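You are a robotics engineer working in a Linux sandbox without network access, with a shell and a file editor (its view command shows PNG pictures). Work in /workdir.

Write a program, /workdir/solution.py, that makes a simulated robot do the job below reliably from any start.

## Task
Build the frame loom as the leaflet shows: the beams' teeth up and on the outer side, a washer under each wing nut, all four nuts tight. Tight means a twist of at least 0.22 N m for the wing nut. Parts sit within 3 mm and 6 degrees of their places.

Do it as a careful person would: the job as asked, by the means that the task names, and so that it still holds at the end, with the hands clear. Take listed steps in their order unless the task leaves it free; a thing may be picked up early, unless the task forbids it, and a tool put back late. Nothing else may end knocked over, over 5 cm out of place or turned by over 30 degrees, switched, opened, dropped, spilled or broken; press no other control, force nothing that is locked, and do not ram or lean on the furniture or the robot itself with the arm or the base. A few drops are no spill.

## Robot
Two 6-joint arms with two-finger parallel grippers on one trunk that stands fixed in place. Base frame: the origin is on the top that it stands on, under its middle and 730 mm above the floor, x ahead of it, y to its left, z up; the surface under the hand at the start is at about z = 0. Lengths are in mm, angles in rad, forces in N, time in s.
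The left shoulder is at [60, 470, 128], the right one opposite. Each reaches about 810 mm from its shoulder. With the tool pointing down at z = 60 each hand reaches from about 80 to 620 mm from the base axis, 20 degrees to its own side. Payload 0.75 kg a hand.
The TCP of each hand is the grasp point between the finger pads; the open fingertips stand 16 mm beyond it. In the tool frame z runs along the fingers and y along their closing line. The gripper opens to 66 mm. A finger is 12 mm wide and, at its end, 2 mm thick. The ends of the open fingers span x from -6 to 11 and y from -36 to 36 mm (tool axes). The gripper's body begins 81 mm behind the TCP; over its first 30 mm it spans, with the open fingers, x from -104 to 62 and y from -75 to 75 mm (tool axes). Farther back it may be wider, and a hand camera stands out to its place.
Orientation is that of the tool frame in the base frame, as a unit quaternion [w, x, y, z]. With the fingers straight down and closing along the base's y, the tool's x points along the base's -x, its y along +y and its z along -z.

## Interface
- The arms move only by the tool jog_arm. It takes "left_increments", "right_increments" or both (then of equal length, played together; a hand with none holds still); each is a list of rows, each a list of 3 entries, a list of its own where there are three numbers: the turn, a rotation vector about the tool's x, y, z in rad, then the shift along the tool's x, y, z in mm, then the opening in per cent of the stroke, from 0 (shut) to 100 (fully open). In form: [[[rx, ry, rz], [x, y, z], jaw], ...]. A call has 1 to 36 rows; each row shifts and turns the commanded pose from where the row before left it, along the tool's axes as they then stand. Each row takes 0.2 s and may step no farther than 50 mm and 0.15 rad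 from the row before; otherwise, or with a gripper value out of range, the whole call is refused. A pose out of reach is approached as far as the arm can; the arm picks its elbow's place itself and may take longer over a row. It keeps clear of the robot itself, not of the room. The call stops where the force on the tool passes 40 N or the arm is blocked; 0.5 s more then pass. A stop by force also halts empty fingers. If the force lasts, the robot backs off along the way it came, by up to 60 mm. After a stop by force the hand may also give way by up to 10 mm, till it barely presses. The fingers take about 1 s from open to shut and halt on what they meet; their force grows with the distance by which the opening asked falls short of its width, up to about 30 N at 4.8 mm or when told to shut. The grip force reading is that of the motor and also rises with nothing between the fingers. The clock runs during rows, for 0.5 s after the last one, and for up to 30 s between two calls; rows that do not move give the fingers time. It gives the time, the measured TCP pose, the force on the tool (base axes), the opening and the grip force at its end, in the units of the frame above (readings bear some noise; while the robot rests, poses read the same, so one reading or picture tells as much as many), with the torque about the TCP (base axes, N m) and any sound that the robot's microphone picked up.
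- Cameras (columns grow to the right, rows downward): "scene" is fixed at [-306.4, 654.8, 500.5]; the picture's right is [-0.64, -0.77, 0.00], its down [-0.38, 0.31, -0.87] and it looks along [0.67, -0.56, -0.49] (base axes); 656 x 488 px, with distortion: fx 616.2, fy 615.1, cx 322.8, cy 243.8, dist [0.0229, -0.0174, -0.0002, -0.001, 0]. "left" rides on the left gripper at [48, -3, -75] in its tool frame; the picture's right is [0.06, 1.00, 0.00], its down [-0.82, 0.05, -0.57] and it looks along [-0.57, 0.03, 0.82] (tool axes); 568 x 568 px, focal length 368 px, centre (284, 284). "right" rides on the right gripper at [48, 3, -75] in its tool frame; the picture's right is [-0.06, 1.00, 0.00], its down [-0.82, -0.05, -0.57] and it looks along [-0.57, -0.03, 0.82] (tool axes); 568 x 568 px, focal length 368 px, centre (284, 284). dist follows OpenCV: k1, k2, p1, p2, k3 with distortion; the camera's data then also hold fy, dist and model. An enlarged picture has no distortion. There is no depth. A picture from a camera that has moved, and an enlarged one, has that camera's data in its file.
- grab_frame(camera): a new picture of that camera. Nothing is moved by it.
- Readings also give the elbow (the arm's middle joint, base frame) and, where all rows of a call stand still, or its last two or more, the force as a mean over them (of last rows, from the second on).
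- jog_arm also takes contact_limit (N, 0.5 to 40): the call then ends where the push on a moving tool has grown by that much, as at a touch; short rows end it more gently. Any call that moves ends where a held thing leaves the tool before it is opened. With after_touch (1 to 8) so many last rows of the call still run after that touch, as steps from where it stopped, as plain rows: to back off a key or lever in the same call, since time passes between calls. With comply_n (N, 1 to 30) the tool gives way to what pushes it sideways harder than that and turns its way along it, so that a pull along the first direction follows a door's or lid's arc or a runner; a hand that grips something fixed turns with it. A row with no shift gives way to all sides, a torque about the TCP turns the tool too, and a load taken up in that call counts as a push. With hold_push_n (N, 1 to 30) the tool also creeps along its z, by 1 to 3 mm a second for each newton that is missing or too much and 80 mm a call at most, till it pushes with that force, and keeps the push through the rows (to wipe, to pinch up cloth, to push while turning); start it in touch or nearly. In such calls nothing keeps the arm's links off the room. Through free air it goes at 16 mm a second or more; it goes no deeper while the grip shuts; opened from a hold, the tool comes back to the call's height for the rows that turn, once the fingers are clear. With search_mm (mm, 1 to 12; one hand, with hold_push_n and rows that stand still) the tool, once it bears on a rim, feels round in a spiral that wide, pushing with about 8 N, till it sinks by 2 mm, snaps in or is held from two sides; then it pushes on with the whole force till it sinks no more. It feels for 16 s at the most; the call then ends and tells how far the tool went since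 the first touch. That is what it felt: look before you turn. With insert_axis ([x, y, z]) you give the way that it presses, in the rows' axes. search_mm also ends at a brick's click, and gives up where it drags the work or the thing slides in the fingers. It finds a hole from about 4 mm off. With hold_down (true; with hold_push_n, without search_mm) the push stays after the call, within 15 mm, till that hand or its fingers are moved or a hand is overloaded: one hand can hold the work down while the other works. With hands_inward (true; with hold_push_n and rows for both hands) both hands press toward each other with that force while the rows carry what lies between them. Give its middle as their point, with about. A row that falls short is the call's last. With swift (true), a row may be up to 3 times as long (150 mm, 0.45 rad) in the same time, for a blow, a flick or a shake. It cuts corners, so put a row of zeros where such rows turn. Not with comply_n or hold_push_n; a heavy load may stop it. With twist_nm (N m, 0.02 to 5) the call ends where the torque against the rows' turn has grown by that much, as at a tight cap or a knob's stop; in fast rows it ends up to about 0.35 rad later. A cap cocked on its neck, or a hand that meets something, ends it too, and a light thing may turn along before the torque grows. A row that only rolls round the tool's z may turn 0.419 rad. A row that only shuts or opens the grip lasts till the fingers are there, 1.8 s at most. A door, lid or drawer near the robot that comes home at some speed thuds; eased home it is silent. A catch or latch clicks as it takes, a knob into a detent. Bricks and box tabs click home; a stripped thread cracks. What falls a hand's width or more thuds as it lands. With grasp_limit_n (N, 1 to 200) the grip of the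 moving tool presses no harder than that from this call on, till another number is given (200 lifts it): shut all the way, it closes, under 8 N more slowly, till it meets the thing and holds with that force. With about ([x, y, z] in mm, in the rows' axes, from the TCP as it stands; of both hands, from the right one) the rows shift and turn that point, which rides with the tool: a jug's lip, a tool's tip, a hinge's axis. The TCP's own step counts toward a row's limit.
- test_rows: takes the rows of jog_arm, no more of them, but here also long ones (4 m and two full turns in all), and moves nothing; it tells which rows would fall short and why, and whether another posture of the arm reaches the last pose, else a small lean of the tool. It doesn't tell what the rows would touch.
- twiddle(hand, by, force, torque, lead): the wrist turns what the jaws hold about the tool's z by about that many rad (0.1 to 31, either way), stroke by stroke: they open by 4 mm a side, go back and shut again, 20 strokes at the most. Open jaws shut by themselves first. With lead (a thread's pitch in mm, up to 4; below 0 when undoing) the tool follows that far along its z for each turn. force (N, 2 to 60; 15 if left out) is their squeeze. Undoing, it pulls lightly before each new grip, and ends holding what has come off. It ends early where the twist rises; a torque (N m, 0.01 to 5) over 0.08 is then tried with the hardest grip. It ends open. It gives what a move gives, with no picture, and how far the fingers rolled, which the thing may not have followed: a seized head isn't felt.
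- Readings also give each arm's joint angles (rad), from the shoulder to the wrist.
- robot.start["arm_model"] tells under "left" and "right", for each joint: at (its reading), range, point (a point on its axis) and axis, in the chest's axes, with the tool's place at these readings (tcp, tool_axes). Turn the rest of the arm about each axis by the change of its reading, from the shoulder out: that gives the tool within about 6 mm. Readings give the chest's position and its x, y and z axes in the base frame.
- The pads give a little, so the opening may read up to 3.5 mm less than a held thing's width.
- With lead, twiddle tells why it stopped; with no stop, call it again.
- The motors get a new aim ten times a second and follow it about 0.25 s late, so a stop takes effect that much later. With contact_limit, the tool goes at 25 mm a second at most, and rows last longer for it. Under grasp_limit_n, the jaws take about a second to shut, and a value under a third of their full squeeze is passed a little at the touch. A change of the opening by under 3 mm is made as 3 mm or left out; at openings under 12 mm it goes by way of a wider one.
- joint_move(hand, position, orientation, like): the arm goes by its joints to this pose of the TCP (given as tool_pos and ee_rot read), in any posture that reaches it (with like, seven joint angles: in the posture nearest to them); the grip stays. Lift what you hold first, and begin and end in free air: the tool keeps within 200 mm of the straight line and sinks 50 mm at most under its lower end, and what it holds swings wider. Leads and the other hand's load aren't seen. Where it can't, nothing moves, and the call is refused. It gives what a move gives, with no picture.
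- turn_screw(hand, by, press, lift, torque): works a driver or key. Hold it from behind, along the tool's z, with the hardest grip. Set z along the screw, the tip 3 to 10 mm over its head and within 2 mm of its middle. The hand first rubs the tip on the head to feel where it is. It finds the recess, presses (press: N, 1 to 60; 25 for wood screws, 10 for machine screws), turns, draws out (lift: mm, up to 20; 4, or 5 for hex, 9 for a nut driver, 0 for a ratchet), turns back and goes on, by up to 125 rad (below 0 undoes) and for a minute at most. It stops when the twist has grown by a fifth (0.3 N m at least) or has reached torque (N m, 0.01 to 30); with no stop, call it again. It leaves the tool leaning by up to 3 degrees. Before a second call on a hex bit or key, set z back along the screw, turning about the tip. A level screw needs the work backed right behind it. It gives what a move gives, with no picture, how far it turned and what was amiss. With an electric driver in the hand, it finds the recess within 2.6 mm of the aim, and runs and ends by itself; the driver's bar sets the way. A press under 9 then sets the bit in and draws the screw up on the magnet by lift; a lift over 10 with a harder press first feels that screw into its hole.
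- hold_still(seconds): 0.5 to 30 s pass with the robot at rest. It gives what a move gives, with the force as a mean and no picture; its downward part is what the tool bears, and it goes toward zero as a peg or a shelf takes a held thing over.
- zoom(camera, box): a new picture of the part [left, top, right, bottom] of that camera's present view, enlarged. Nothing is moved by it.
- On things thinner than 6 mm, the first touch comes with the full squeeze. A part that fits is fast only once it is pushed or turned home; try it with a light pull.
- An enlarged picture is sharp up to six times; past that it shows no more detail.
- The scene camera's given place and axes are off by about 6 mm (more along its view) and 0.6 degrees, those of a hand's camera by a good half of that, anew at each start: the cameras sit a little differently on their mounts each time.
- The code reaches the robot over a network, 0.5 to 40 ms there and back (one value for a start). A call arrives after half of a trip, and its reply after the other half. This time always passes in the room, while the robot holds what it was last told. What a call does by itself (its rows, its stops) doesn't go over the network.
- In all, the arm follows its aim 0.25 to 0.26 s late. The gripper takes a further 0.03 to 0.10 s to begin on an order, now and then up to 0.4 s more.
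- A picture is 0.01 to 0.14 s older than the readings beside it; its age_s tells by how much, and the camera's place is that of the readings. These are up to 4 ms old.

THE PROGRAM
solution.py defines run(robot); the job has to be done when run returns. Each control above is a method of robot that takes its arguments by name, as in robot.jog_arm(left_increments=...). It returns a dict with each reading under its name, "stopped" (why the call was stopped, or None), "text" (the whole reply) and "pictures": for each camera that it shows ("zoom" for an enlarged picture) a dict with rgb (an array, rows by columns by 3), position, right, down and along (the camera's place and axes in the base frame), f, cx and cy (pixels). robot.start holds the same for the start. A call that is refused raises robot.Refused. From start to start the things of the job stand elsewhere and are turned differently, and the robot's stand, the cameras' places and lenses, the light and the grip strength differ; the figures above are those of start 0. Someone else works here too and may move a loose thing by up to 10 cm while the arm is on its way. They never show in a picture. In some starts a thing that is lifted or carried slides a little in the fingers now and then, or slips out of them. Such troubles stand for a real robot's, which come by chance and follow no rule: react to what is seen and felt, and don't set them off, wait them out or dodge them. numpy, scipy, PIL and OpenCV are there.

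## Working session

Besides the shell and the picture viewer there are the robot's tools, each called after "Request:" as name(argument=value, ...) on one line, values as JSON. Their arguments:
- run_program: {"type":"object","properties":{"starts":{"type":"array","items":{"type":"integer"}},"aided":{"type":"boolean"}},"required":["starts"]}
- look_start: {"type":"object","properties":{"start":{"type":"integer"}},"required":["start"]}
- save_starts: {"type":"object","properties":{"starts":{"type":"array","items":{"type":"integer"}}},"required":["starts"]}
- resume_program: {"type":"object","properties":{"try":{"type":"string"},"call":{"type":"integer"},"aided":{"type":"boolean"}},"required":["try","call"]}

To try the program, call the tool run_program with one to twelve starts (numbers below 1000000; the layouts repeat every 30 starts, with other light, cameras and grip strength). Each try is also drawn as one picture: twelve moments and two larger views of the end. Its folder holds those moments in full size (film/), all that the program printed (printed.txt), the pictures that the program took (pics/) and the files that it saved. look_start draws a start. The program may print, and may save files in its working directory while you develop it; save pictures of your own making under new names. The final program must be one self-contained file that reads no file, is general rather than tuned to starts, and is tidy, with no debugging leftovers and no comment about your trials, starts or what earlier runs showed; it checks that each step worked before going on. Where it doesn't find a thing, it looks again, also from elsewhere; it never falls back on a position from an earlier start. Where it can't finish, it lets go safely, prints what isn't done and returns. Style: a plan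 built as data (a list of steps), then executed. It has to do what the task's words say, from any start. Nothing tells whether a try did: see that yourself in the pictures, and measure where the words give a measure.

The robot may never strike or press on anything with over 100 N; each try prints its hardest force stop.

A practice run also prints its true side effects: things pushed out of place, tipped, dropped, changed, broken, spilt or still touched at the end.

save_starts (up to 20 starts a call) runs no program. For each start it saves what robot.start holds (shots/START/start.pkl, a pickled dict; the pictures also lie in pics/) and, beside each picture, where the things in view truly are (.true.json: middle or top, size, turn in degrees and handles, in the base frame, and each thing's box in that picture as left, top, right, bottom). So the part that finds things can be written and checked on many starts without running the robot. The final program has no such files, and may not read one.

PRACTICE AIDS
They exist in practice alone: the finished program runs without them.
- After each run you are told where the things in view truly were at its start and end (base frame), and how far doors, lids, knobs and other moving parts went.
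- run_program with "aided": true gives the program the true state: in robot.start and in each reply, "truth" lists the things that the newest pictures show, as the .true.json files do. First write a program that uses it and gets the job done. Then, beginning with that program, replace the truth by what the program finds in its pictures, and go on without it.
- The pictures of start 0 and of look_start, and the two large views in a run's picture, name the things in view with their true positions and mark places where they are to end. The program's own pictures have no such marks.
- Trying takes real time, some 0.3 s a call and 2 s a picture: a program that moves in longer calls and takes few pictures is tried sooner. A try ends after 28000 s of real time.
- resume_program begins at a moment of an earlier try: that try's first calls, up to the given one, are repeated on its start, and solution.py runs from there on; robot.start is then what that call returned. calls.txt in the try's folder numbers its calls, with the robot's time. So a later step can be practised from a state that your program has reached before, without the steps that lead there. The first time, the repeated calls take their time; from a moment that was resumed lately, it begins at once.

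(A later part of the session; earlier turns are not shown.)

```bash
cd /workdir && ls && wc -l src/*.py && cat dev/full.py dev/base.py dev/chaos.py
```

```text
dev
pics
runs
shots
solution.py
src
start0
tmp
tools
    91 src/10_geometry.py
   124 src/20_shapes.py
   179 src/25_parts.py
   259 src/30_vision.py
   295 src/40_arm.py
   267 src/50_bench.py
   473 src/60_hands.py
   384 src/70_loom.py
    51 src/80_plan.py
  2123 total
exec(open('/workdir/dev/base.py').read())
RESUME=None
def run(robot):
    robot=SPY[0]=Spy(robot)
    if RESUME: job=load(Loom,robot,RESUME)
    else:
        job=Loom(robot);job.done=0;attempt(job,'survey',job.survey,[]);job.near=np.sign(job.frame.T[1,0]);save(job,'0')
        note('missing',[k.name for k in KINDS if job.missing(k)])
    steps=plan(job)
    for i,st in enumerate(steps):
        if i<job.done: continue
        note('STEP',st[0])
        if not attempt(job,*st): print('FAILED',st[0]);break
        job.done=i+1;save(job,str(i+1))
    attempt(job,'free',job.recover,[]);attempt(job,'retire',job.retire,[])
import sys,os,pickle,time,glob,json
for _f in sorted(glob.glob('/workdir/src/[1-8]*.py')): exec(compile(open(_f).read(),_f,'exec'))
np.set_printoptions(precision=2,suppress=True,linewidth=160)
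def draw(v,s,T,im=None,col=(0,255,0),k=1):
    im=cv2.resize(v.rgb,None,fx=k,fy=k,interpolation=cv2.INTER_CUBIC) if im is None else im
    eye=apply(inv(T),v.T[:3,3]);X,o,m=s.outline(eye);X=X[m];m=~s.hides(eye,X+.2*o[m],s.owner[m][:,None]!=np.arange(len(s.stuffs)),-.1);at,d=v.pixels(apply(T,X[m]))
    for u in np.round((at[d>5]+.5)*k-.5).astype(int):
        if 0<=u[0]<im.shape[1] and 0<=u[1]<im.shape[0]: im[u[1],u[0]]=col
    return im
def sheet(ims,cols,f,size=None):
    from PIL import Image
    ims=[cv2.resize(i,(size,size),interpolation=cv2.INTER_AREA) if size else i for i in ims]
    while len(ims)%cols: ims.append(0*ims[0])
    Image.fromarray(np.vstack([np.hstack(ims[i:i+cols]) for i in range(0,len(ims),cols)])).save(f,quality=90)
def loadviews(run,tag,arm):
    out=[]
    for d in pickle.load(open(f'/workdir/runs/{run}/views.pkl','rb')):
        if d['tag']==tag and d['side']==arm.side:
            v=View(dict(rgb=cv2.imdecode(d['rgb'],1),f=d['f'],cx=d['c'][0]+.5,cy=d['c'][1]+.5),arm.grey);v.q=d['q'];v.opening=d['opening'];out.append(arm.place(v))
    return out
class Spy:
    """counts calls so that a state can be saved for resume_program"""
    def __init__(s,r): s.r=r;s.n=0;s.start=r.start;s.Refused=r.Refused;s.last=r.start;s.truth=[]
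    def __getattr__(s,k):
        if k.startswith('__'): raise AttributeError(k)
        f=getattr(s.r,k)
        def g(*a,**o):
            s.n+=1;x=f(*a,**o)
            if 'clock' in x: s.last=x
            s.reply=x;s.truth=x.get('truth',s.truth)
            return x
        return g
SPY=[None];LOGF=[None]
def fmt(x):
    if isinstance(x,np.ndarray) and x.shape==(4,4): return '(%.1f %.1f %.1f|%.1f %.1f %.1f)'%(*x[:3,3],*deg(rot_log(x[:3,:3])))
    if isinstance(x,np.ndarray): return '['+' '.join('%.2f'%v for v in x.ravel())+']'
    if isinstance(x,(float,np.floating)): return '%.2f'%x
    if isinstance(x,Thing): return x.kind.name
    return str(x)
def note(what,*a):
    n=SPY[0].n if SPY[0] else 0
    if a and isinstance(a[0],View):
        v,t,f=a[:3];os.makedirs('fits',exist_ok=True)
        im=draw(v,t.shape,t.T,col=(255,0,0));cv2.imwrite(f'fits/{n:04d}.jpg',draw(v,t.shape,f.T,im)[...,::-1])
        a=(t,'share',f.share,'firm',f.firm,int(f.count),gap(t.T,f.T)*[1,1,1,57.3,57.3,57.3],*a[3:])
    with open('log.txt','a') as o: print(n,'t%.0f'%(SPY[0].last['clock'] if SPY[0] else 0),what,*map(fmt,a),file=o)
def truth_of(thing,T):
    tr=getattr(SPY[0],'truth',None)
    tr=tr.get('things') if isinstance(tr,dict) else tr
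    if not tr: return ''
    m=apply(T,thing.shape.middle);w=thing.kind.name.split()[-1]
    c=[t for t in tr if w in t.get('name','')]
    if not c: return 'no truth'
    P=lambda t:np.array(t['centre'])
    t=min(c,key=lambda t:norm(P(t)-m));return 'TRUE off '+fmt(P(t)-m)+' tilt %s'%t.get('tilt')
ALLK=KINDS+[LEAFLET,STAND]
def save(job,name):
    th=job.things;A=list(job.arms)
    ref=lambda x:None if x is None else ('arm',A.index(x)) if x in A else ('thing',th.index(x))
    d=dict(n=SPY[0].n,things=[(ALLK.index(t.kind),ref(t.parent),{k:v for k,v in vars(t).items() if k not in('kind','shape','parent','tried')}) for t in th],
      arms=[({k:v for k,v in vars(a).items() if k not in('robot','held')},ref(a.held)) for a in A],
      sights=[(ref(s.arm),ref(s.thing),s.q,s.seen,s.weight) for s in job.sights if s.thing is None or s.thing in th],
      job={k:v for k,v in vars(job).items() if k not in('things','sights','left','right','arms','robot')})
    pickle.dump(d,open(f'state_{name}.pkl','wb'));note('SAVED',name,'cpu %.0f rss %.0f'%(time.process_time(),__import__('resource').getrusage(0).ru_maxrss/1e3))
def load(cls,robot,f):
    d=pickle.load(open(f,'rb'));job=cls.__new__(cls);job.robot=robot;robot.n=d['n'];vars(job).update(d['job'])
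    A=job.left,job.right=job.arms=tuple(Arm.__new__(Arm) for _ in range(2));th=job.things=[Thing(ALLK[k],np.eye(4)) for k,_,_ in d['things']]
    de=lambda r:None if r is None else (A if r[0]=='arm' else th)[r[1]]
    for t,(_,p,v) in zip(th,d['things']): vars(t).update(v);t.parent=de(p)
    for a,(v,h) in zip(A,d['arms']): vars(a).update(v);a.held=de(h);a.robot=robot
    job.sights=[]
    for a,t,q,seen,w in d['sights']:
        s=Sight.__new__(Sight);s.arm,s.thing,s.q,s.seen,s.weight=de(a),de(t),q,seen,w;job.sights.append(s)
    return job
exec(open('/workdir/dev/base.py').read())
DROP={WARP_BEAM:3}
SKIP=('washer','wing nut','lease','heddle')
OVER=0.8
def run(robot):
    rng=np.random.default_rng(int(abs(robot.start['left_tool_pos'][0]*1000+robot.start['right_tool_pos'][1]*10)))
    pick,follow=Hands.pick,Arm.follow;B={}
    def pick2(s,hold):
        pick(s,hold);k=hold.thing.kind;B.clear()
        if DROP.get(k,0)>0 and rng.random()<0.7: B['n']=int(rng.integers(1,10));B['over']=rng.random()<OVER
    def follow2(a,path,jaw=None,learn=True):
        if a.held and 'n' in B:
            for i,q in enumerate(path):
                p=apply(inv(job.frame.T)@a.tool_at(q),a.held.local[:3,3])
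                B['n']-=(abs(p[0])<165 and abs(p[1])<110) if B['over'] else 0.6
                if B['n']<=0:
                    B.clear();follow(a,path[:i+1],jaw,learn);DROP[a.held.kind]-=1;note('CHAOS',a.held,a.held.T)
                    a.grip(min(STROKE,a.opening+12));raise Stopped('chaos')
        follow(a,path,jaw,learn)
    Hands.pick,Arm.follow=pick2,follow2
    robot=SPY[0]=Spy(robot)
    job=Loom(robot);job.done=0;attempt(job,'survey',job.survey,[]);save(job,'0')
    for i,st in enumerate(plan(job)):
        if st[0].startswith(SKIP): continue
        note('STEP',st[0])
        if st[0].startswith('wing'): st=(st[0],job.mount,st[2])
        if not attempt(job,*st): print('FAILED',st[0]);break
        job.done=i+1;save(job,str(i+1))
    attempt(job,'free',job.recover,[]);attempt(job,'retire',job.retire,[])
```

```bash
cd /workdir && cat src/10_geometry.py src/20_shapes.py src/25_parts.py
```

```text
"""Builds the frame loom: beams, washers, wing nuts, lease stick, heddle blocks, heddle bar."""
from collections import Counter
from functools import lru_cache
from itertools import islice, product

import cv2
import numpy as np

cv2.setNumThreads(1)
rad, deg, norm = np.radians, np.degrees, np.linalg.norm
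EX, EY, EZ = np.eye(3)


# ---------------------------------------------------------------- rigid motions

def rot(vector):
    return cv2.Rodrigues(np.asarray(vector, float))[0]


def rot_log(R):
    sine = np.array([R[2, 1] - R[1, 2], R[0, 2] - R[2, 0], R[1, 0] - R[0, 1]]) / 2
    angle = np.arctan2(norm(sine), (np.trace(R) - 1) / 2)
    if angle > 3:
        return cv2.Rodrigues(np.ascontiguousarray(R))[0].ravel()
    return sine * (angle / norm(sine) if angle > 1e-9 else 1)


def rot_x(a):
    c, s = np.cos(a), np.sin(a)
    return np.array([[1, 0, 0], [0, c, -s], [0, s, c]])


def rot_y(a):
    c, s = np.cos(a), np.sin(a)
    return np.array([[c, 0, s], [0, 1, 0], [-s, 0, c]])


def rot_z(a):
    c, s = np.cos(a), np.sin(a)
    return np.array([[c, -s, 0], [s, c, 0], [0, 0, 1]])


def pose(R=None, p=(0, 0, 0)):
    T = np.eye(4)
    if R is not None:
        T[:3, :3] = R
    T[:3, 3] = p
    return T


def shift(x=0.0, y=0.0, z=0.0):
    return pose(None, (x, y, z))


def flat(x, y, yaw, z=0.0):
    return pose(rot_z(yaw), (x, y, z))


def inv(T):
    return pose(T[:3, :3].T, -T[:3, :3].T @ T[:3, 3])


def apply(T, points):
    return np.asarray(points, float) @ T[:3, :3].T + T[:3, 3]


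def nudge(T, step):
    """T shifted by step[:3] and turned about its own origin by step[3:], along the outer axes."""
    return pose(rot(step[3:]) @ T[:3, :3], T[:3, 3] + step[:3])


def gap(A, B):
    """The step for which nudge(A, step) is B."""
    return np.concatenate([B[:3, 3] - A[:3, 3], rot_log(B[:3, :3] @ A[:3, :3].T)])


def unit(v):
    v = np.asarray(v, float)
    return v / np.maximum(norm(v, axis=-1, keepdims=True), 1e-12)


def wrap(a):
    return (a + np.pi) % (2 * np.pi) - np.pi


def yaw_of(T):
    return np.arctan2(T[1, 0], T[0, 0])


def dot(a, b):
    return (a * b).sum(-1)


# ---------------------------------------------------------------- shapes

WOOD, STEEL, BRASS, BEAM, TOOTH, RED, BLUE, CAP, HOLE, DARK, SLATE, PAPER, SHINY, BORE = range(14)
EDGE, SIDE, RIM = range(3)


def rectangle(x0, x1, y0, y1, z):
    return np.array([[x0, y0, z], [x1, y0, z], [x1, y1, z], [x0, y1, z]], float)


class Shape:
    """A part made of convex solids, with its edges sampled into points."""

    def __init__(self, step):
        self.step, self.rows, self.solids, self.corners, self.stuffs = step, [], [], [], []

    def add(self, X, along, n1, n2, radius, stuff, kind, length):
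        extra = np.tile([radius, stuff, kind, length, len(self.solids)], (len(X), 1))
        self.rows.append(np.hstack([*np.broadcast_arrays(X, along, n1, n2), extra]))

    def line(self, a, b, n1, n2, radius, stuff, kind):
        n = max(1, int(round(norm(b - a) / self.step)))
        X = a + np.outer((np.arange(n) + 0.5) / n, b - a)
        self.add(X, unit(b - a), n1, n2, radius, stuff, kind, norm(b - a) / n)

    def loft(self, low, high, stuff, bevel=0.0, edges=True):
        """The solid between two polygons with equally many corners."""
        corners, n = np.vstack([low, high]), len(low)
        faces = [[i, (i + 1) % n, n + (i + 1) % n, n + i] for i in range(n)] + [range(n), range(n, 2 * n)]
        middles = np.array([corners[f].mean(0) for f in faces])
        normals = unit([np.cross(corners[f], np.roll(corners[f], -1, 0)).sum(0) for f in faces])
        normals *= np.sign(dot(normals, middles - corners.mean(0)))[:, None]
        for i in range(n * edges):
            j = (i + 1) % n
            for a, b, f, g in ((i, j, i, n), (n + i, n + j, i, n + 1), (j, n + j, i, j)):
                inward = -bevel * (normals[f] + normals[g]) / (1 + normals[f] @ normals[g])
                trim = bevel * unit(corners[b] - corners[a]) / 2
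                self.line(corners[a] + inward + trim, corners[b] + inward - trim,
                          normals[f], normals[g], bevel, stuff, EDGE)
        self.solids.append(np.c_[normals, dot(normals, middles)])
        self.corners.append(corners)
        self.stuffs.append(stuff)

    def box(self, x, y, length, width, z0, z1, stuff, bevel=0.0):
        span = x - length / 2, x + length / 2, y - width / 2, y + width / 2
        self.loft(rectangle(*span, z0), rectangle(*span, z1), stuff, bevel)

    def plate(self, outline, thickness, stuff, bevel=0.0):
        """An outline in x and z, given a thickness in y."""
        low, high = (np.insert(np.array(outline, float), 1, s * thickness / 2, axis=1) for s in (-1, 1))
        self.loft(low, high, stuff, bevel)

    def ring(self, x, y, r, z, up, stuff, kind, bevel=0.0):
        n = max(24, int(2 * np.pi * r / self.step))
        a = np.arange(n) * 2 * np.pi / n
        out = np.c_[np.cos(a), np.sin(a), 0 * a]
        self.add(out * r + [x, y, z], np.cross(EZ, out), -out if kind == RIM else out,
                 up * EZ, bevel, stuff, kind, 2 * np.pi * r / n)

    def post(self, x, y, r, z0, z1, stuff, bevel=0.0, loose=False):
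        for side in (1, -1):
            self.line(np.array([x, y, z0 + bevel]), np.array([x, y, z1 - bevel]), side * EX, EX, r, stuff, SIDE)
        self.ring(x, y, r - bevel, z1 - bevel, 1, stuff, EDGE, bevel)
        if loose:
            self.ring(x, y, r - bevel, z0 + bevel, -1, stuff, EDGE, bevel)
        a = np.arange(12) * np.pi / 6
        low = np.c_[x + r * np.cos(a), y + r * np.sin(a), 0 * a + z0]
        self.loft(low, low + (z1 - z0) * EZ, stuff, edges=False)

    def hole(self, x, y, r, z0, z1, stuff=HOLE):
        self.ring(x, y, r, z0, -1, stuff, RIM)
        self.ring(x, y, r, z1, 1, stuff, RIM)

    def done(self):
        rows = np.vstack(self.rows)
        self.X, self.t, self.n1, self.n2 = (rows[:, i:i + 3] for i in (0, 3, 6, 9))
        self.radius, self.length = rows[:, 12], rows[:, 15]
        self.stuff, self.kind, self.owner = (rows[:, i].astype(int) for i in (13, 14, 16))
        self.owner[self.kind == RIM] = -1
        self.lot = (np.arange(len(rows)) * 0.6180339887) % 1
        self.planes = np.zeros((len(self.solids), max(map(len, self.solids)), 4)) + [0, 0, 0, 1e3]
        for i, planes in enumerate(self.solids):
            self.planes[i, :len(planes)] = planes
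        self.middles = np.array([c.mean(0) for c in self.corners])
        self.spans = np.array([norm(c - c.mean(0), axis=1).max() for c in self.corners])
        self.tips = np.vstack(self.corners)
        self.middle = (self.tips.min(0) + self.tips.max(0)) / 2
        self.size = norm(self.tips - self.middle, axis=1).max()
        self.skin = np.vstack([self.tips, self.X[(self.kind != RIM) & (self.lot < self.length / 4)]])
        return self

    def outline(self, eye, chosen=slice(None)):
        """Points on the contour as seen from eye, their outward directions, and which of them show."""
        X, t, n1, n2, kind = (a[chosen] for a in (self.X, self.t, self.n1, self.n2, self.kind))
        view = unit(eye - X)
        f1, f2 = dot(n1, view), dot(n2, view)
        out = unit(np.cross(t, view))
        outward = np.where((kind == RIM)[:, None], n1, n1 + n2)
        out *= np.where(kind == SIDE, dot(n1, n2), np.sign(dot(out, outward)))[:, None]
        shows = np.where(kind == EDGE, f1 * f2 < 0, (kind == SIDE) | (f2 > 0.25))
        return X + out * self.radius[chosen, None], out, shows

    def hides(self, eye, points, solids=True, margin=0.0):
        """Which of the points lie behind or within the solids chosen for each, seen from eye."""
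        ray, off = points - eye, self.middles - eye
        i, k = np.nonzero(solids & (dot(off, off) - (unit(ray) @ off.T) ** 2 < (self.spans + 2 * margin) ** 2))
        planes = self.planes[k]
        room = planes[..., 3] + margin - planes[..., :3] @ eye
        speed = dot(planes[..., :3], ray[i, None])
        meet = room / np.where(speed == 0, 1e-12, speed)
        enter = np.where(speed < 0, meet, 0).max(1, initial=0)
        leave = np.where(speed >= 0, meet, 1).min(1, initial=1)
        hidden = np.zeros(len(points), bool)
        hidden[i[leave - enter > 1e-4]] = True
        return hidden

    def distance(self, points, most):
        """About how near the nearest of the points comes to this shape, up to most."""
        points = points[((points > self.tips.min(0) - most) & (points < self.tips.max(0) + most)).all(1)]
        i, k = np.nonzero(norm(points[:, None] - self.middles, axis=2) < self.spans + most)
        planes = self.planes[k]
        return (dot(planes[..., :3], points[i, None]) - planes[..., 3]).max(1).min(initial=most)


# ---------------------------------------------------------------- the loom's parts and the hand

RAIL, BEAM_TOP, BOLT_TOP, PEG_TOP = 20.0, 36.0, 45.0, 34.0
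BOLTS = [(x, y) for x in (-130, 130) for y in (-85, 85)]
TIP = np.array([3.15, 0, 16.0])
PAD = shift(3.15, 0, 13.0)
FINGER = [(16, -1.95, 8.25, 0, 1.7), (-10, -9.1, 13.7, 2.05, 12.7), (-36, -20, 22, 4, 25), (-76, -26, 26, 7, 28)]


def frame_shape():
    s = Shape(1.0)
    for y in (-85, 85):
        s.box(0, y, 300, 28, 2, RAIL, WOOD, 1.2)
        for x in (-130, 130):
            s.post(x, y, 2.85, RAIL, BOLT_TOP, STEEL, 0.9)
        for x in (-60, 2, 48):
            s.post(x, y, 2.85, RAIL, PEG_TOP, BRASS, 0.9)
    for x in (-95, 95):
        s.box(x, 0, 28, 150, 2, 14, WOOD, 1.2)
    return s.done()


def slat_shape(width, length, height, stuff, teeth=()):
    s = Shape(1.0)
    s.box(0, 0, width, length, 0, height, stuff, 0.5)
    for y in (-85, 85):
        s.hole(0, y, 3.4, 0, height)
    for y in teeth:
        s.box(11, y, 8, 5.8, height, 23, TOOTH, 0.9)
    return s.done()


def bar_shape():
    s = Shape(1.0)
    s.box(0, 0, 16, 196, 4, 20, WOOD, 0.6)
    for y in (-104.5, 104.5):
        s.box(0, y, 24, 13, 0, 24, CAP, 1.0)
    return s.done()


def block_shape():
    s = Shape(0.5)
    s.box(0, 0, 64, 20, 0, 8.9, BLUE, 0.5)
    s.box(0, 0, 32, 20, 7, 24, BLUE, 0.5)
    for side in (-1, 1):
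        s.plate([(side * x, z) for x, z in ((8.6, 22), (16, 22), (16, 40), (10.45, 40), (8.6, 37))], 20, BLUE, 0.5)
        s.hole(side * 23, 0, 3.45, 0, 8.9)
    return s.done()


def nut_shape():
    s = Shape(0.25)
    s.post(0, 0, 7, 0, 9, BRASS, 0.7, loose=True)
    s.hole(0, 0, 3.35, 0, 9, BORE)
    wing = (6.4, 2.6), (12, 4.3), (17.5, 11.3), (16.45, 16.5), (14.6, 18), (10.2, 17.85), (5.6, 8.9)
    for side in (-1, 1):
        s.plate([(side * x, z) for x, z in wing], 3.0, BRASS, 0.3)
    return s.done()


def washer_shape():
    s = Shape(0.25)
    s.post(0, 0, 8.97, 0, 1.6, SHINY, 0.1, loose=True)
    s.hole(0, 0, 3.33, 0, 1.6)
    return s.done()


@lru_cache(100)
def hand_shape(opening, body=True, step=2.0):
    s = Shape(step)
    for side in (-1, 1):
        cuts = [rectangle(x0, x1, side * (opening / 2 + y0), side * (opening / 2 + y1), z)
                for z, x0, x1, y0, y1 in FINGER]
        for low, high in zip(cuts, cuts[1:]):
            s.loft(low, high, DARK)
    if body:
        s.box(0, 0, 64, 150, -200, -76, DARK)
        s.box(53, 0, 22, 16, -94, -66, DARK)
        s.box(-67, 0, 74, 52, -140, -83, DARK)
    s.done()
    s.lot[s.X[:, 2] < -4] = np.inf
    return s


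def board_shape():
    s = Shape(1.0)
    s.box(0, 0, 130, 170, 0, 8, SLATE, 0.8)
    s.loft(rectangle(-34.5, -29.5, -80, 80, 8), rectangle(-34.5, -29.5, -80, 80, 16), SLATE, edges=False)
    return s.done()


def leaflet_shape():
    s = Shape(2.0)
    s.plate([(0, 3.5), (2, 2.5), (153, 263), (151, 264)], 420, PAPER)
    return s.done()


def stand_shape():
    """The robot's trunk and the feet of its arms."""
    s = Shape(2.0)
    s.post(0, 0, 55, 0, 110, DARK)
    s.loft(rectangle(-35, 20, -25, 25, 100), rectangle(-215, -160, -25, 25, 600), DARK)
    for y in (-470, 470):
        s.post(60, y, 112, 0, 25, DARK)
        s.post(60, y, 97, 0, 170, DARK)
    return s.done()


MOUNTING, TURNING, MOVING = range(3)


class Grip:
    """What a grip is good for; its point, closing direction and width; where on the pads the point is to lie."""

    def __init__(self, use, point, axis, width, pad=PAD):
        self.use, self.point, self.axis, self.width, self.pad = use, np.array(point, float), axis, width, pad


def slat_grips(height, width):
    return [Grip(MOVING if y else MOUNTING, (0, y, height), EX, width) for y in (0, -45, 45)]


class Kind:
    """A sort of thing: how many there are, the stuffs it is known by, and its grips.

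    It rests upright or as given by (tilt, roll); after a fall also tumbled round its length by the given angles.
    """

    def __init__(self, name, count, shape, stuffs, period, grips=(), rests=(), tumbles=()):
        def resting(R):
            return grounded(shape, pose(R) @ shift(*-shape.middle))

        self.name, self.count, self.shape, self.stuffs, self.period = name, count, shape, stuffs, rad(period)
        self.grips = grips
        self.rests = [resting(rot_x(rad(tilt)) @ rot_z(rad(roll))) for tilt, roll in [(0, 0), *rests]]
        self.tumbles = [resting(rot_y(rad(angle))) for angle in tumbles]

    def spread(self, T):
        """How a thing may lie that rests on a level face."""
        return spread_of(10, 1, 5 if self is NUT else 1, 0.01 if self is WASHER else 10)

    def propped(self, T):
        """How a thing may lie that has fallen on to something."""
        return spread_of(10, 12, 10, 0.01 if self is WASHER else 10)


def lowest(shape, T):
    return apply(T, shape.tips)[:, 2].min()


def grounded(shape, T):
    return shift(z=-lowest(shape, T)) @ T


FRAME = Kind('frame', 1, frame_shape(), [WOOD, BRASS], 360, [Grip(MOVING, (-15, y, 11), EY, 28) for y in (-85, 85)])
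WARP_BEAM = Kind('warp beam', 2, slat_shape(30, 210, 16, BEAM, range(-54, 55, 9)), [BEAM], 360,
                 slat_grips(6.5, 30) + [Grip(MOVING, (x, y, z), EZ, 2 * z) for x, z in ((-7, 8), (10, 11.5))
                                        for y in (0, -45, 45)],
                 tumbles=(90, -90, -162.4))
STICK = Kind('lease stick', 1, slat_shape(20, 200, 9, RED), [RED], 180, slat_grips(4.3, 20))
BAR = Kind('heddle bar', 1, bar_shape(), [WOOD, CAP], 180, slat_grips(10, 16))
BLOCK = Kind('heddle block', 2, block_shape(), [BLUE], 360,
             [Grip(MOUNTING, (0, 0, 15), EY, 20), Grip(TURNING, (0, 0, 27), EX, 32), Grip(MOVING, (0, 0, 20), EZ, 40)],
             [(90, 0)])
NUT = Kind('wing nut', 4, nut_shape(), [BRASS], 360,
           [Grip(MOUNTING, (0, 0, 4.7), EY, 14, shift(0.6, 0, 13)), Grip(TURNING, (0, 0, 12), EX, 35),
            Grip(MOVING, (0, 0, 5.5), EZ, 11)]
           + [Grip(TURNING, (13 * side, 0, 13), unit([0.84 * side, 0, -0.54]), 10) for side in (-1, 1)],
           [(90, 0), (90, 18.6), (90, -18.6), (121, 0)])
WASHER = Kind('washer', 4, washer_shape(), [SHINY], 1,
              [Grip(MOUNTING, (0, 0, 0.8), rot_z(rad(yaw))[:, 0], 18) for yaw in range(0, 180, 30)])
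BOARD = Kind('parts board', 1, board_shape(), [SLATE], 180)
LEAFLET = Kind('leaflet', 1, leaflet_shape(), [PAPER], 360)
STAND = Kind('stand', 1, stand_shape(), [DARK], 360)
KINDS = [FRAME, BOARD, WARP_BEAM, STICK, BAR, BLOCK, NUT, WASHER]
# ridges that a washer overhangs on both sides: their distance from the middle, half length and height
RIDGES = {BOARD: (32, 80, 16), BLOCK: (13.2, 10, 40)}
```

```bash
cd /workdir && cat src/30_vision.py
```

```text
# ---------------------------------------------------------------- pictures

# hue (degrees), saturation and log brightness, all against the table's grey
ANY = (-9, 9)
COLOURS = {WOOD: ((-68, -46), (0.26, 0.72), ANY), BRASS: ((-100, -58), (0.62, 9), ANY),
           BEAM: ((-45, -22), (0.30, 0.9), ANY), RED: ((-20, 0), (0.40, 9), ANY),
           BLUE: ((118, 168), (0.13, 9), ANY), CAP: ((-50, -22), (0.22, 0.6), (-9, -0.2)),
           STEEL: (None, (-9, 0.22), (-0.45, 9)), TOOTH: (None, (-9, 0.27), (-0.35, 9)),
           DARK: (None, (-9, 0.3), (-9, -0.5)), SLATE: (None, (-9, 0.12), (-9, -0.3)),
           PAPER: (None, (-9, 0.22), (0.1, 9)), SHINY: (None, (-9, 0.22), ANY),
           HOLE: (None, ANY, ANY), BORE: (None, ANY, ANY)}
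# the same, widened for edges, which have to be found in glare and shade too
EDGE_COLOURS = {**COLOURS, WOOD: ((-68, -46), (0.17, 0.72), ANY), BEAM: ((-48, -18), (0.14, 0.9), ANY),
                RED: ((-22, 2), (0.2, 9), ANY), TOOTH: (None, (-9, 0.27), (-0.85, 9))}
HUED = np.array([COLOURS[stuff][0] is not None for stuff in range(len(COLOURS))])


def within(x, span, soft):
    return np.clip(np.minimum(x - span[0], span[1] - x) / soft + 0.5, 0, 1)


def like(colours, ranges):
    hue, saturation, light = colours
    hues, saturations, lights = ranges
    score = within(saturation, saturations, 0.1) * within(light, lights, 0.2)
    return score if hues is None else score * within(hue, hues, 6)


class View:
    """A picture, the pose T of its camera, and the pixels that the fingers block."""

    def __init__(self, picture, grey):
        self.rgb, self.T = picture['rgb'], None
        self.f, self.c = float(picture['f']), np.array([picture['cx'], picture['cy']]) - 0.5
        self.size = np.array(self.rgb.shape[1::-1])
        self.cache, self.blocked = {}, np.zeros(self.rgb.shape[:2], bool)
        self.grey = self.table_grey(grey)

    def table_grey(self, usual):
        L = np.log(cv2.resize(self.rgb, None, fx=0.125, fy=0.125, interpolation=cv2.INTER_AREA) + 6.0).reshape(-1, 3)
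        if usual is None:
            return np.median(L[(np.ptp(L, axis=1) < 0.25) & (L.mean(1) > np.log(70))], 0)
        light = (L - usual).mean(1)
        plain = light[(np.ptp(L - usual, axis=1) < 0.045) & (abs(light - 0.05) < 0.33)]
        return usual + np.median(np.r_[plain, np.zeros(len(L) // 25)])

    def smooth(self, sigma):
        if sigma not in self.cache:
            self.cache[sigma] = cv2.GaussianBlur(self.rgb.astype(np.float32), (0, 0), sigma)
        return self.cache[sigma]

    def pixels(self, points):
        local = (points - self.T[:3, 3]) @ self.T[:3, :3]
        return local[..., :2] / np.maximum(local[..., 2:], 1.0) * self.f + self.c, local[..., 2]

    def ground(self, pixels, z):
        """Where the rays of these pixels meet the level z."""
        xy = (np.asarray(pixels, float) - self.c) / self.f
        rays = np.concatenate([xy, np.ones_like(xy[..., :1])], -1) @ self.T[:3, :3].T
        return self.T[:3, 3] + rays * (z - self.T[2, 3]) / np.minimum(rays[..., 2:], -0.02)

    def colours(self, rgb):
        L = np.log(rgb + 6) - self.grey.astype(np.float32)
        u, v = L[..., 0] - L[..., 1], L[..., 2] - L[..., 1]
        return deg(np.arctan2(v, u)), np.hypot(u, v), L.mean(-1)

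    def likeness(self, stuff):
        if 'colours' not in self.cache:
            self.cache['colours'] = self.colours(self.smooth(1.2))
        if ('like', stuff) not in self.cache:
            score = like(self.cache['colours'], COLOURS[stuff])
            if stuff == SHINY:
                width = int(12 * self.f / self.T[2, 3]) | 1
                rise = cv2.morphologyEx(self.cache['colours'][2], cv2.MORPH_TOPHAT, np.ones((width, width)))
                score *= within(rise, (0.2, 9), 0.15) * within(self.cache['colours'][2], (-0.6, 9), 0.2)
            self.cache['like', stuff] = score.astype(np.float32)
        return self.cache['like', stuff]

    def scale(self, point):
        """Pixels to the millimetre at this point."""
        return self.f / max(20.0, self.pixels(point)[1])

    def cover(self, shape, T, mm):
        """The pixels that the shape covers, with a rim."""
        width = int(2 * mm * self.scale(apply(T, shape.middle))) | 1
        return cv2.dilate((self.paint(shape, T) >= 0).astype(np.uint8), np.ones((width, width))) > 0

    def paint(self, shape, T, project=None, size=None):
        """A picture of the shape's stuffs, with -1 beside it."""
        canvas = np.full((self.size if size is None else size)[::-1], -1, np.int16)
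        for i in np.argsort(-norm(apply(T, shape.middles) - self.T[:3, 3], axis=1)):
            at, depth = (project or self.pixels)(apply(T, shape.corners[i]))
            if depth.min() > 1:
                hull = cv2.convexHull((np.clip(at, -3e4, 3e4) * 8).round().astype(np.int32))
                cv2.fillConvexPoly(canvas, hull, int(shape.stuffs[i]), shift=3)
        return canvas


def find_edges(view, shape, T, reach, blockers, spacing=4.0):
    """Looks along the normals of the shape's contour for the edges in the picture."""
    eye = apply(inv(T), view.T[:3, 3])
    X, out, shows = shape.outline(eye)
    W = apply(T, X)
    at, depth = view.pixels(W)
    along = view.pixels(W + 0.1 * shape.t @ T[:3, :3].T)[0] - at
    dense = np.where(shape.kind == EDGE, 1.0, 2.0)
    k = np.nonzero(shows & (depth > 15) & (at > 3).all(1) & (at < view.size - 4).all(1)
                   & (shape.lot < norm(along, axis=1) * 10 * shape.length * dense / spacing))[0]
    k = k[~view.blocked[at[k, 1].round().astype(int), at[k, 0].round().astype(int)]]
    beside, others = X[k] + 0.3 * out[k], shape.owner[k, None] != np.arange(len(shape.stuffs))
    alike = others & (shape.stuff[k, None] == shape.stuffs)
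    k = k[~shape.hides(eye, beside, others, -0.1) & ~shape.hides(eye, 2 * beside - eye, alike, -0.1)]
    for other, place in blockers:
        origin, points = apply(inv(place), view.T[:3, 3]), apply(inv(place), W[k] + 0.5 * EZ)
        hidden, alike = other.hides(origin, points), shape.stuff[k, None] == other.stuffs
        k = k[~(hidden | other.hides(origin, 2 * points - origin, alike) if alike.any() else hidden)]
    if len(k) == 0:
        return None
    W, at, stuff, along = W[k], at[k], shape.stuff[k], unit(along[k])
    normal = along[:, ::-1] * [1, -1]
    normal *= np.sign(dot(normal, view.pixels(W + 0.1 * out[k] @ T[:3, :3].T)[0] - at))[:, None]
    pitch = 1.0 if reach < 16 else 2.0
    n = int(np.ceil(reach / pitch)) + 3
    steps = np.arange(-n, n + 1) * pitch
    line = at[:, None] + steps[None, :, None] * normal[:, None]
    profile = sum(cv2.remap(view.smooth(0.7 * pitch), (line + s * along[:, None]).astype(np.float32), None,
                            cv2.INTER_LINEAR, borderMode=cv2.BORDER_REPLICATE) for s in (-1.3, 0, 1.3)) / 3
    colours = view.colours(profile)
    change = (profile[:, 2:] - profile[:, :-2]) / np.exp(view.grey).astype(np.float32)
    light = change.mean(-1)
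    slope = np.sqrt(dot(change, change) - 2.6 * light ** 2)
    inside = np.zeros(profile.shape[:2])
    for s in np.unique(stuff):
        inside[stuff == s] = like([c[stuff == s] for c in colours], EDGE_COLOURS[s])
    strength = slope[:, 2:-2]
    peak = (strength >= slope[:, 1:-3]) & (strength > slope[:, 3:-1])
    score = peak * strength ** 2 / (strength ** 2 + 0.07 ** 2) * np.maximum(inside[:, 1:-5], inside[:, :-6])
    score *= 1 - 0.9 * HUED[stuff, None] * np.minimum(inside[:, 5:-1], inside[:, 6:])
    score *= (stuff != HOLE)[:, None] | (light[:, 2:-2] < 0)
    best = (score * (0.3 + strength) * np.exp(-(steps[3:-3] / reach) ** 2)).argmax(1)
    rows = np.arange(len(k))
    a, b, c = (slope[rows, best + j] for j in (1, 2, 3))
    offset = steps[best + 3] + pitch * np.clip(0.5 * (a - c) / np.minimum(a - 2 * b + c, -1e-9), -0.5, 0.5)
    weight = np.where(score[rows, best] > 0.2, score[rows, best], 0)
    return dict(k=k, X=X[k], normal=normal, found=at + offset[:, None] * normal, weight=weight, view=view,
                leeway=np.maximum(1.5, 0.3 * view.f / depth[k]))


def misses(edges, T):
    """Pixel misses along the normals, and their slopes against a nudge of T."""
    view, normal = edges['view'], edges['normal']
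    W = apply(T, edges['X'])
    at, depth = view.pixels(W)
    slope = np.c_[normal, -dot(normal, at - view.c) / view.f] * (view.f / depth)[:, None] @ view.T[:3, :3].T
    return dot(edges['found'] - at, normal), np.hstack([slope, np.cross(W - T[:3, 3], slope)])


class Fit:
    """The pose near guess (covariance: spread) at which the shape's contour lies on the pictures' edges.

    share is the part of the contour that does; firm is the same for the worst direction, as of a slat's ends.
    """

    def __init__(self, shape, guess, spread, views, mm, blockers=()):
        self.T, self.covariance, self.share, self.firm, self.count = guess, spread, 0.0, 0.0, 0
        prior = np.linalg.inv(spread)
        scale = max(view.scale(apply(guess, shape.middle)) for view in views)
        first, last = np.clip(mm * scale, 5, 80), max(3.0, 0.5 * scale)
        for reach in np.r_[np.geomspace(first, last, 2 + int(2 * np.log(max(1, first / last)))), last]:
            self.edges = [e for e in (find_edges(view, shape, self.T, reach, blockers) for view in views) if e]
            if not self.edges:
                return
            weight, leeway = (np.concatenate([e[key] for e in self.edges]) for key in ('weight', 'leeway'))
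            for soft in reach * np.array([0.6, 0.4, 0.25, 0.18]):
                miss, J = map(np.concatenate, zip(*[misses(e, self.T) for e in self.edges]))
                w = weight / (1 + (miss / np.maximum(soft, leeway / 2)) ** 2) ** 2 / max(1.0, 0.3 * reach) ** 2
                H = J.T * w @ J + prior
                self.T = nudge(self.T, np.linalg.solve(H, J.T * w @ miss + prior @ gap(self.T, guess)))
        good = (weight > 0) & (abs(miss) < leeway)
        telling = (unit(J[:, :3]) @ self.T[:3, :3]) ** 2
        self.covariance, self.share, self.count = np.linalg.inv(H), good.mean(), good.sum()
        self.firm = ((good @ telling + 3) / (telling.sum(0) + 3)).min()

    @property
    def merit(self):
        return self.count * self.share * self.firm


def best_fit(shape, guesses, spread, view, mm, blockers=()):
    return max((Fit(shape, T, spread, [view], mm, blockers) for T in guesses), key=lambda f: f.merit)


def spread_of(across, up, tilt, turn):
    """A pose's covariance from millimetres and degrees."""
    return np.diag(np.r_[across, across, up, rad([tilt, tilt, turn])] ** 2)


def spread_about(T, centre, mm, degrees):
    """The covariance of T if it swings about centre."""
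    A = np.eye(6)
    A[:3, 3:] = np.cross(np.eye(3), T[:3, 3] - centre).T
    return A @ spread_of(mm, mm, degrees, degrees) @ A.T


def patches(view, kind, free, level):
    """The middles of the patches of the kind's colour, largest first, with their share of its size."""
    mask = ((view.likeness(kind.stuffs[0]) > 0.5) & free).astype(np.uint8)
    mask = cv2.morphologyEx(mask, cv2.MORPH_CLOSE, np.ones((5, 5)))
    _, _, stats, middles = cv2.connectedComponentsWithStats(mask)
    sides = np.sort(np.ptp(kind.shape.tips, axis=0))
    found = []
    for area, middle in zip(stats[1:, 4], middles[1:]):
        point = view.ground(middle, level + kind.shape.middle[2])
        share = area / view.scale(point) ** 2 / (sides[1] * sides[2])
        if 0.1 < share < 2.5 and area > 25 and norm(point - view.T[:3, 3]) < 650:
            found.append((share, point))
    return sorted(found, key=lambda patch: -patch[0])


def match(view, kind, rests, centre, free, level):
    """The likeliest poses near centre, by laying the kind's outline on its colours."""
    half, play, grain = 56, 36, kind.shape.size / 40
    steps = np.arange(-half - play, half + play) * grain
    plane = np.stack(np.meshgrid(centre[0] + steps, centre[1] + steps, centre[2]), -1)[:, :, 0]
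    at = view.pixels(plane)[0].astype(np.float32)
    layers = {stuff: cv2.remap((view.likeness(stuff) - 0.4) * free, at, None, cv2.INTER_LINEAR)
              for stuff in kind.stuffs}

    def project(points):
        pixels, depth = view.pixels(points)
        return (view.ground(pixels, centre[2]) - centre)[:, :2] / grain + half, depth

    peaks = []
    for rest in rests:
        ring = []
        for yaw in np.arange(0, kind.period, rad(5 if kind.shape.size > 50 else 15)):
            T = flat(centre[0], centre[1], yaw, level) @ rest
            stencil = view.paint(kind.shape, T, project, (2 * half, 2 * half))
            score = sum(cv2.matchTemplate(layer, (stencil == stuff).astype(np.float32), cv2.TM_CCORR)
                        for stuff, layer in layers.items())
            _, best, _, (i, j) = cv2.minMaxLoc(score)
            ring.append((best, shift((i - play) * grain, (j - play) * grain) @ T))
        peaks += [peak for i, peak in enumerate(ring)
                  if peak[0] >= max(ring[i - 1][0], ring[(i + 1) % len(ring)][0])]
    peaks.sort(key=lambda peak: -peak[0])
    return [T for score, T in peaks[:2 + 2 * len(rests)] if score > 0.85 * peaks[0][0] > 0]


def filling(view, kind, T, free):
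    """How much of the thing shows in the picture, and how much of that has the right colour."""
    painted = view.paint(kind.shape, T)
    whole = view.paint(kind.shape, T, lambda points: (view.pixels(points)[0] / 4 + 200, view.pixels(points)[1]),
                       (540, 540))
    shows = (painted == kind.stuffs[0]) & free
    if not shows.any():
        return 0.0, 0.0
    return shows.sum() / max(shows.sum(), 16 * (whole == kind.stuffs[0]).sum()), view.likeness(kind.stuffs[0])[shows].mean()
```

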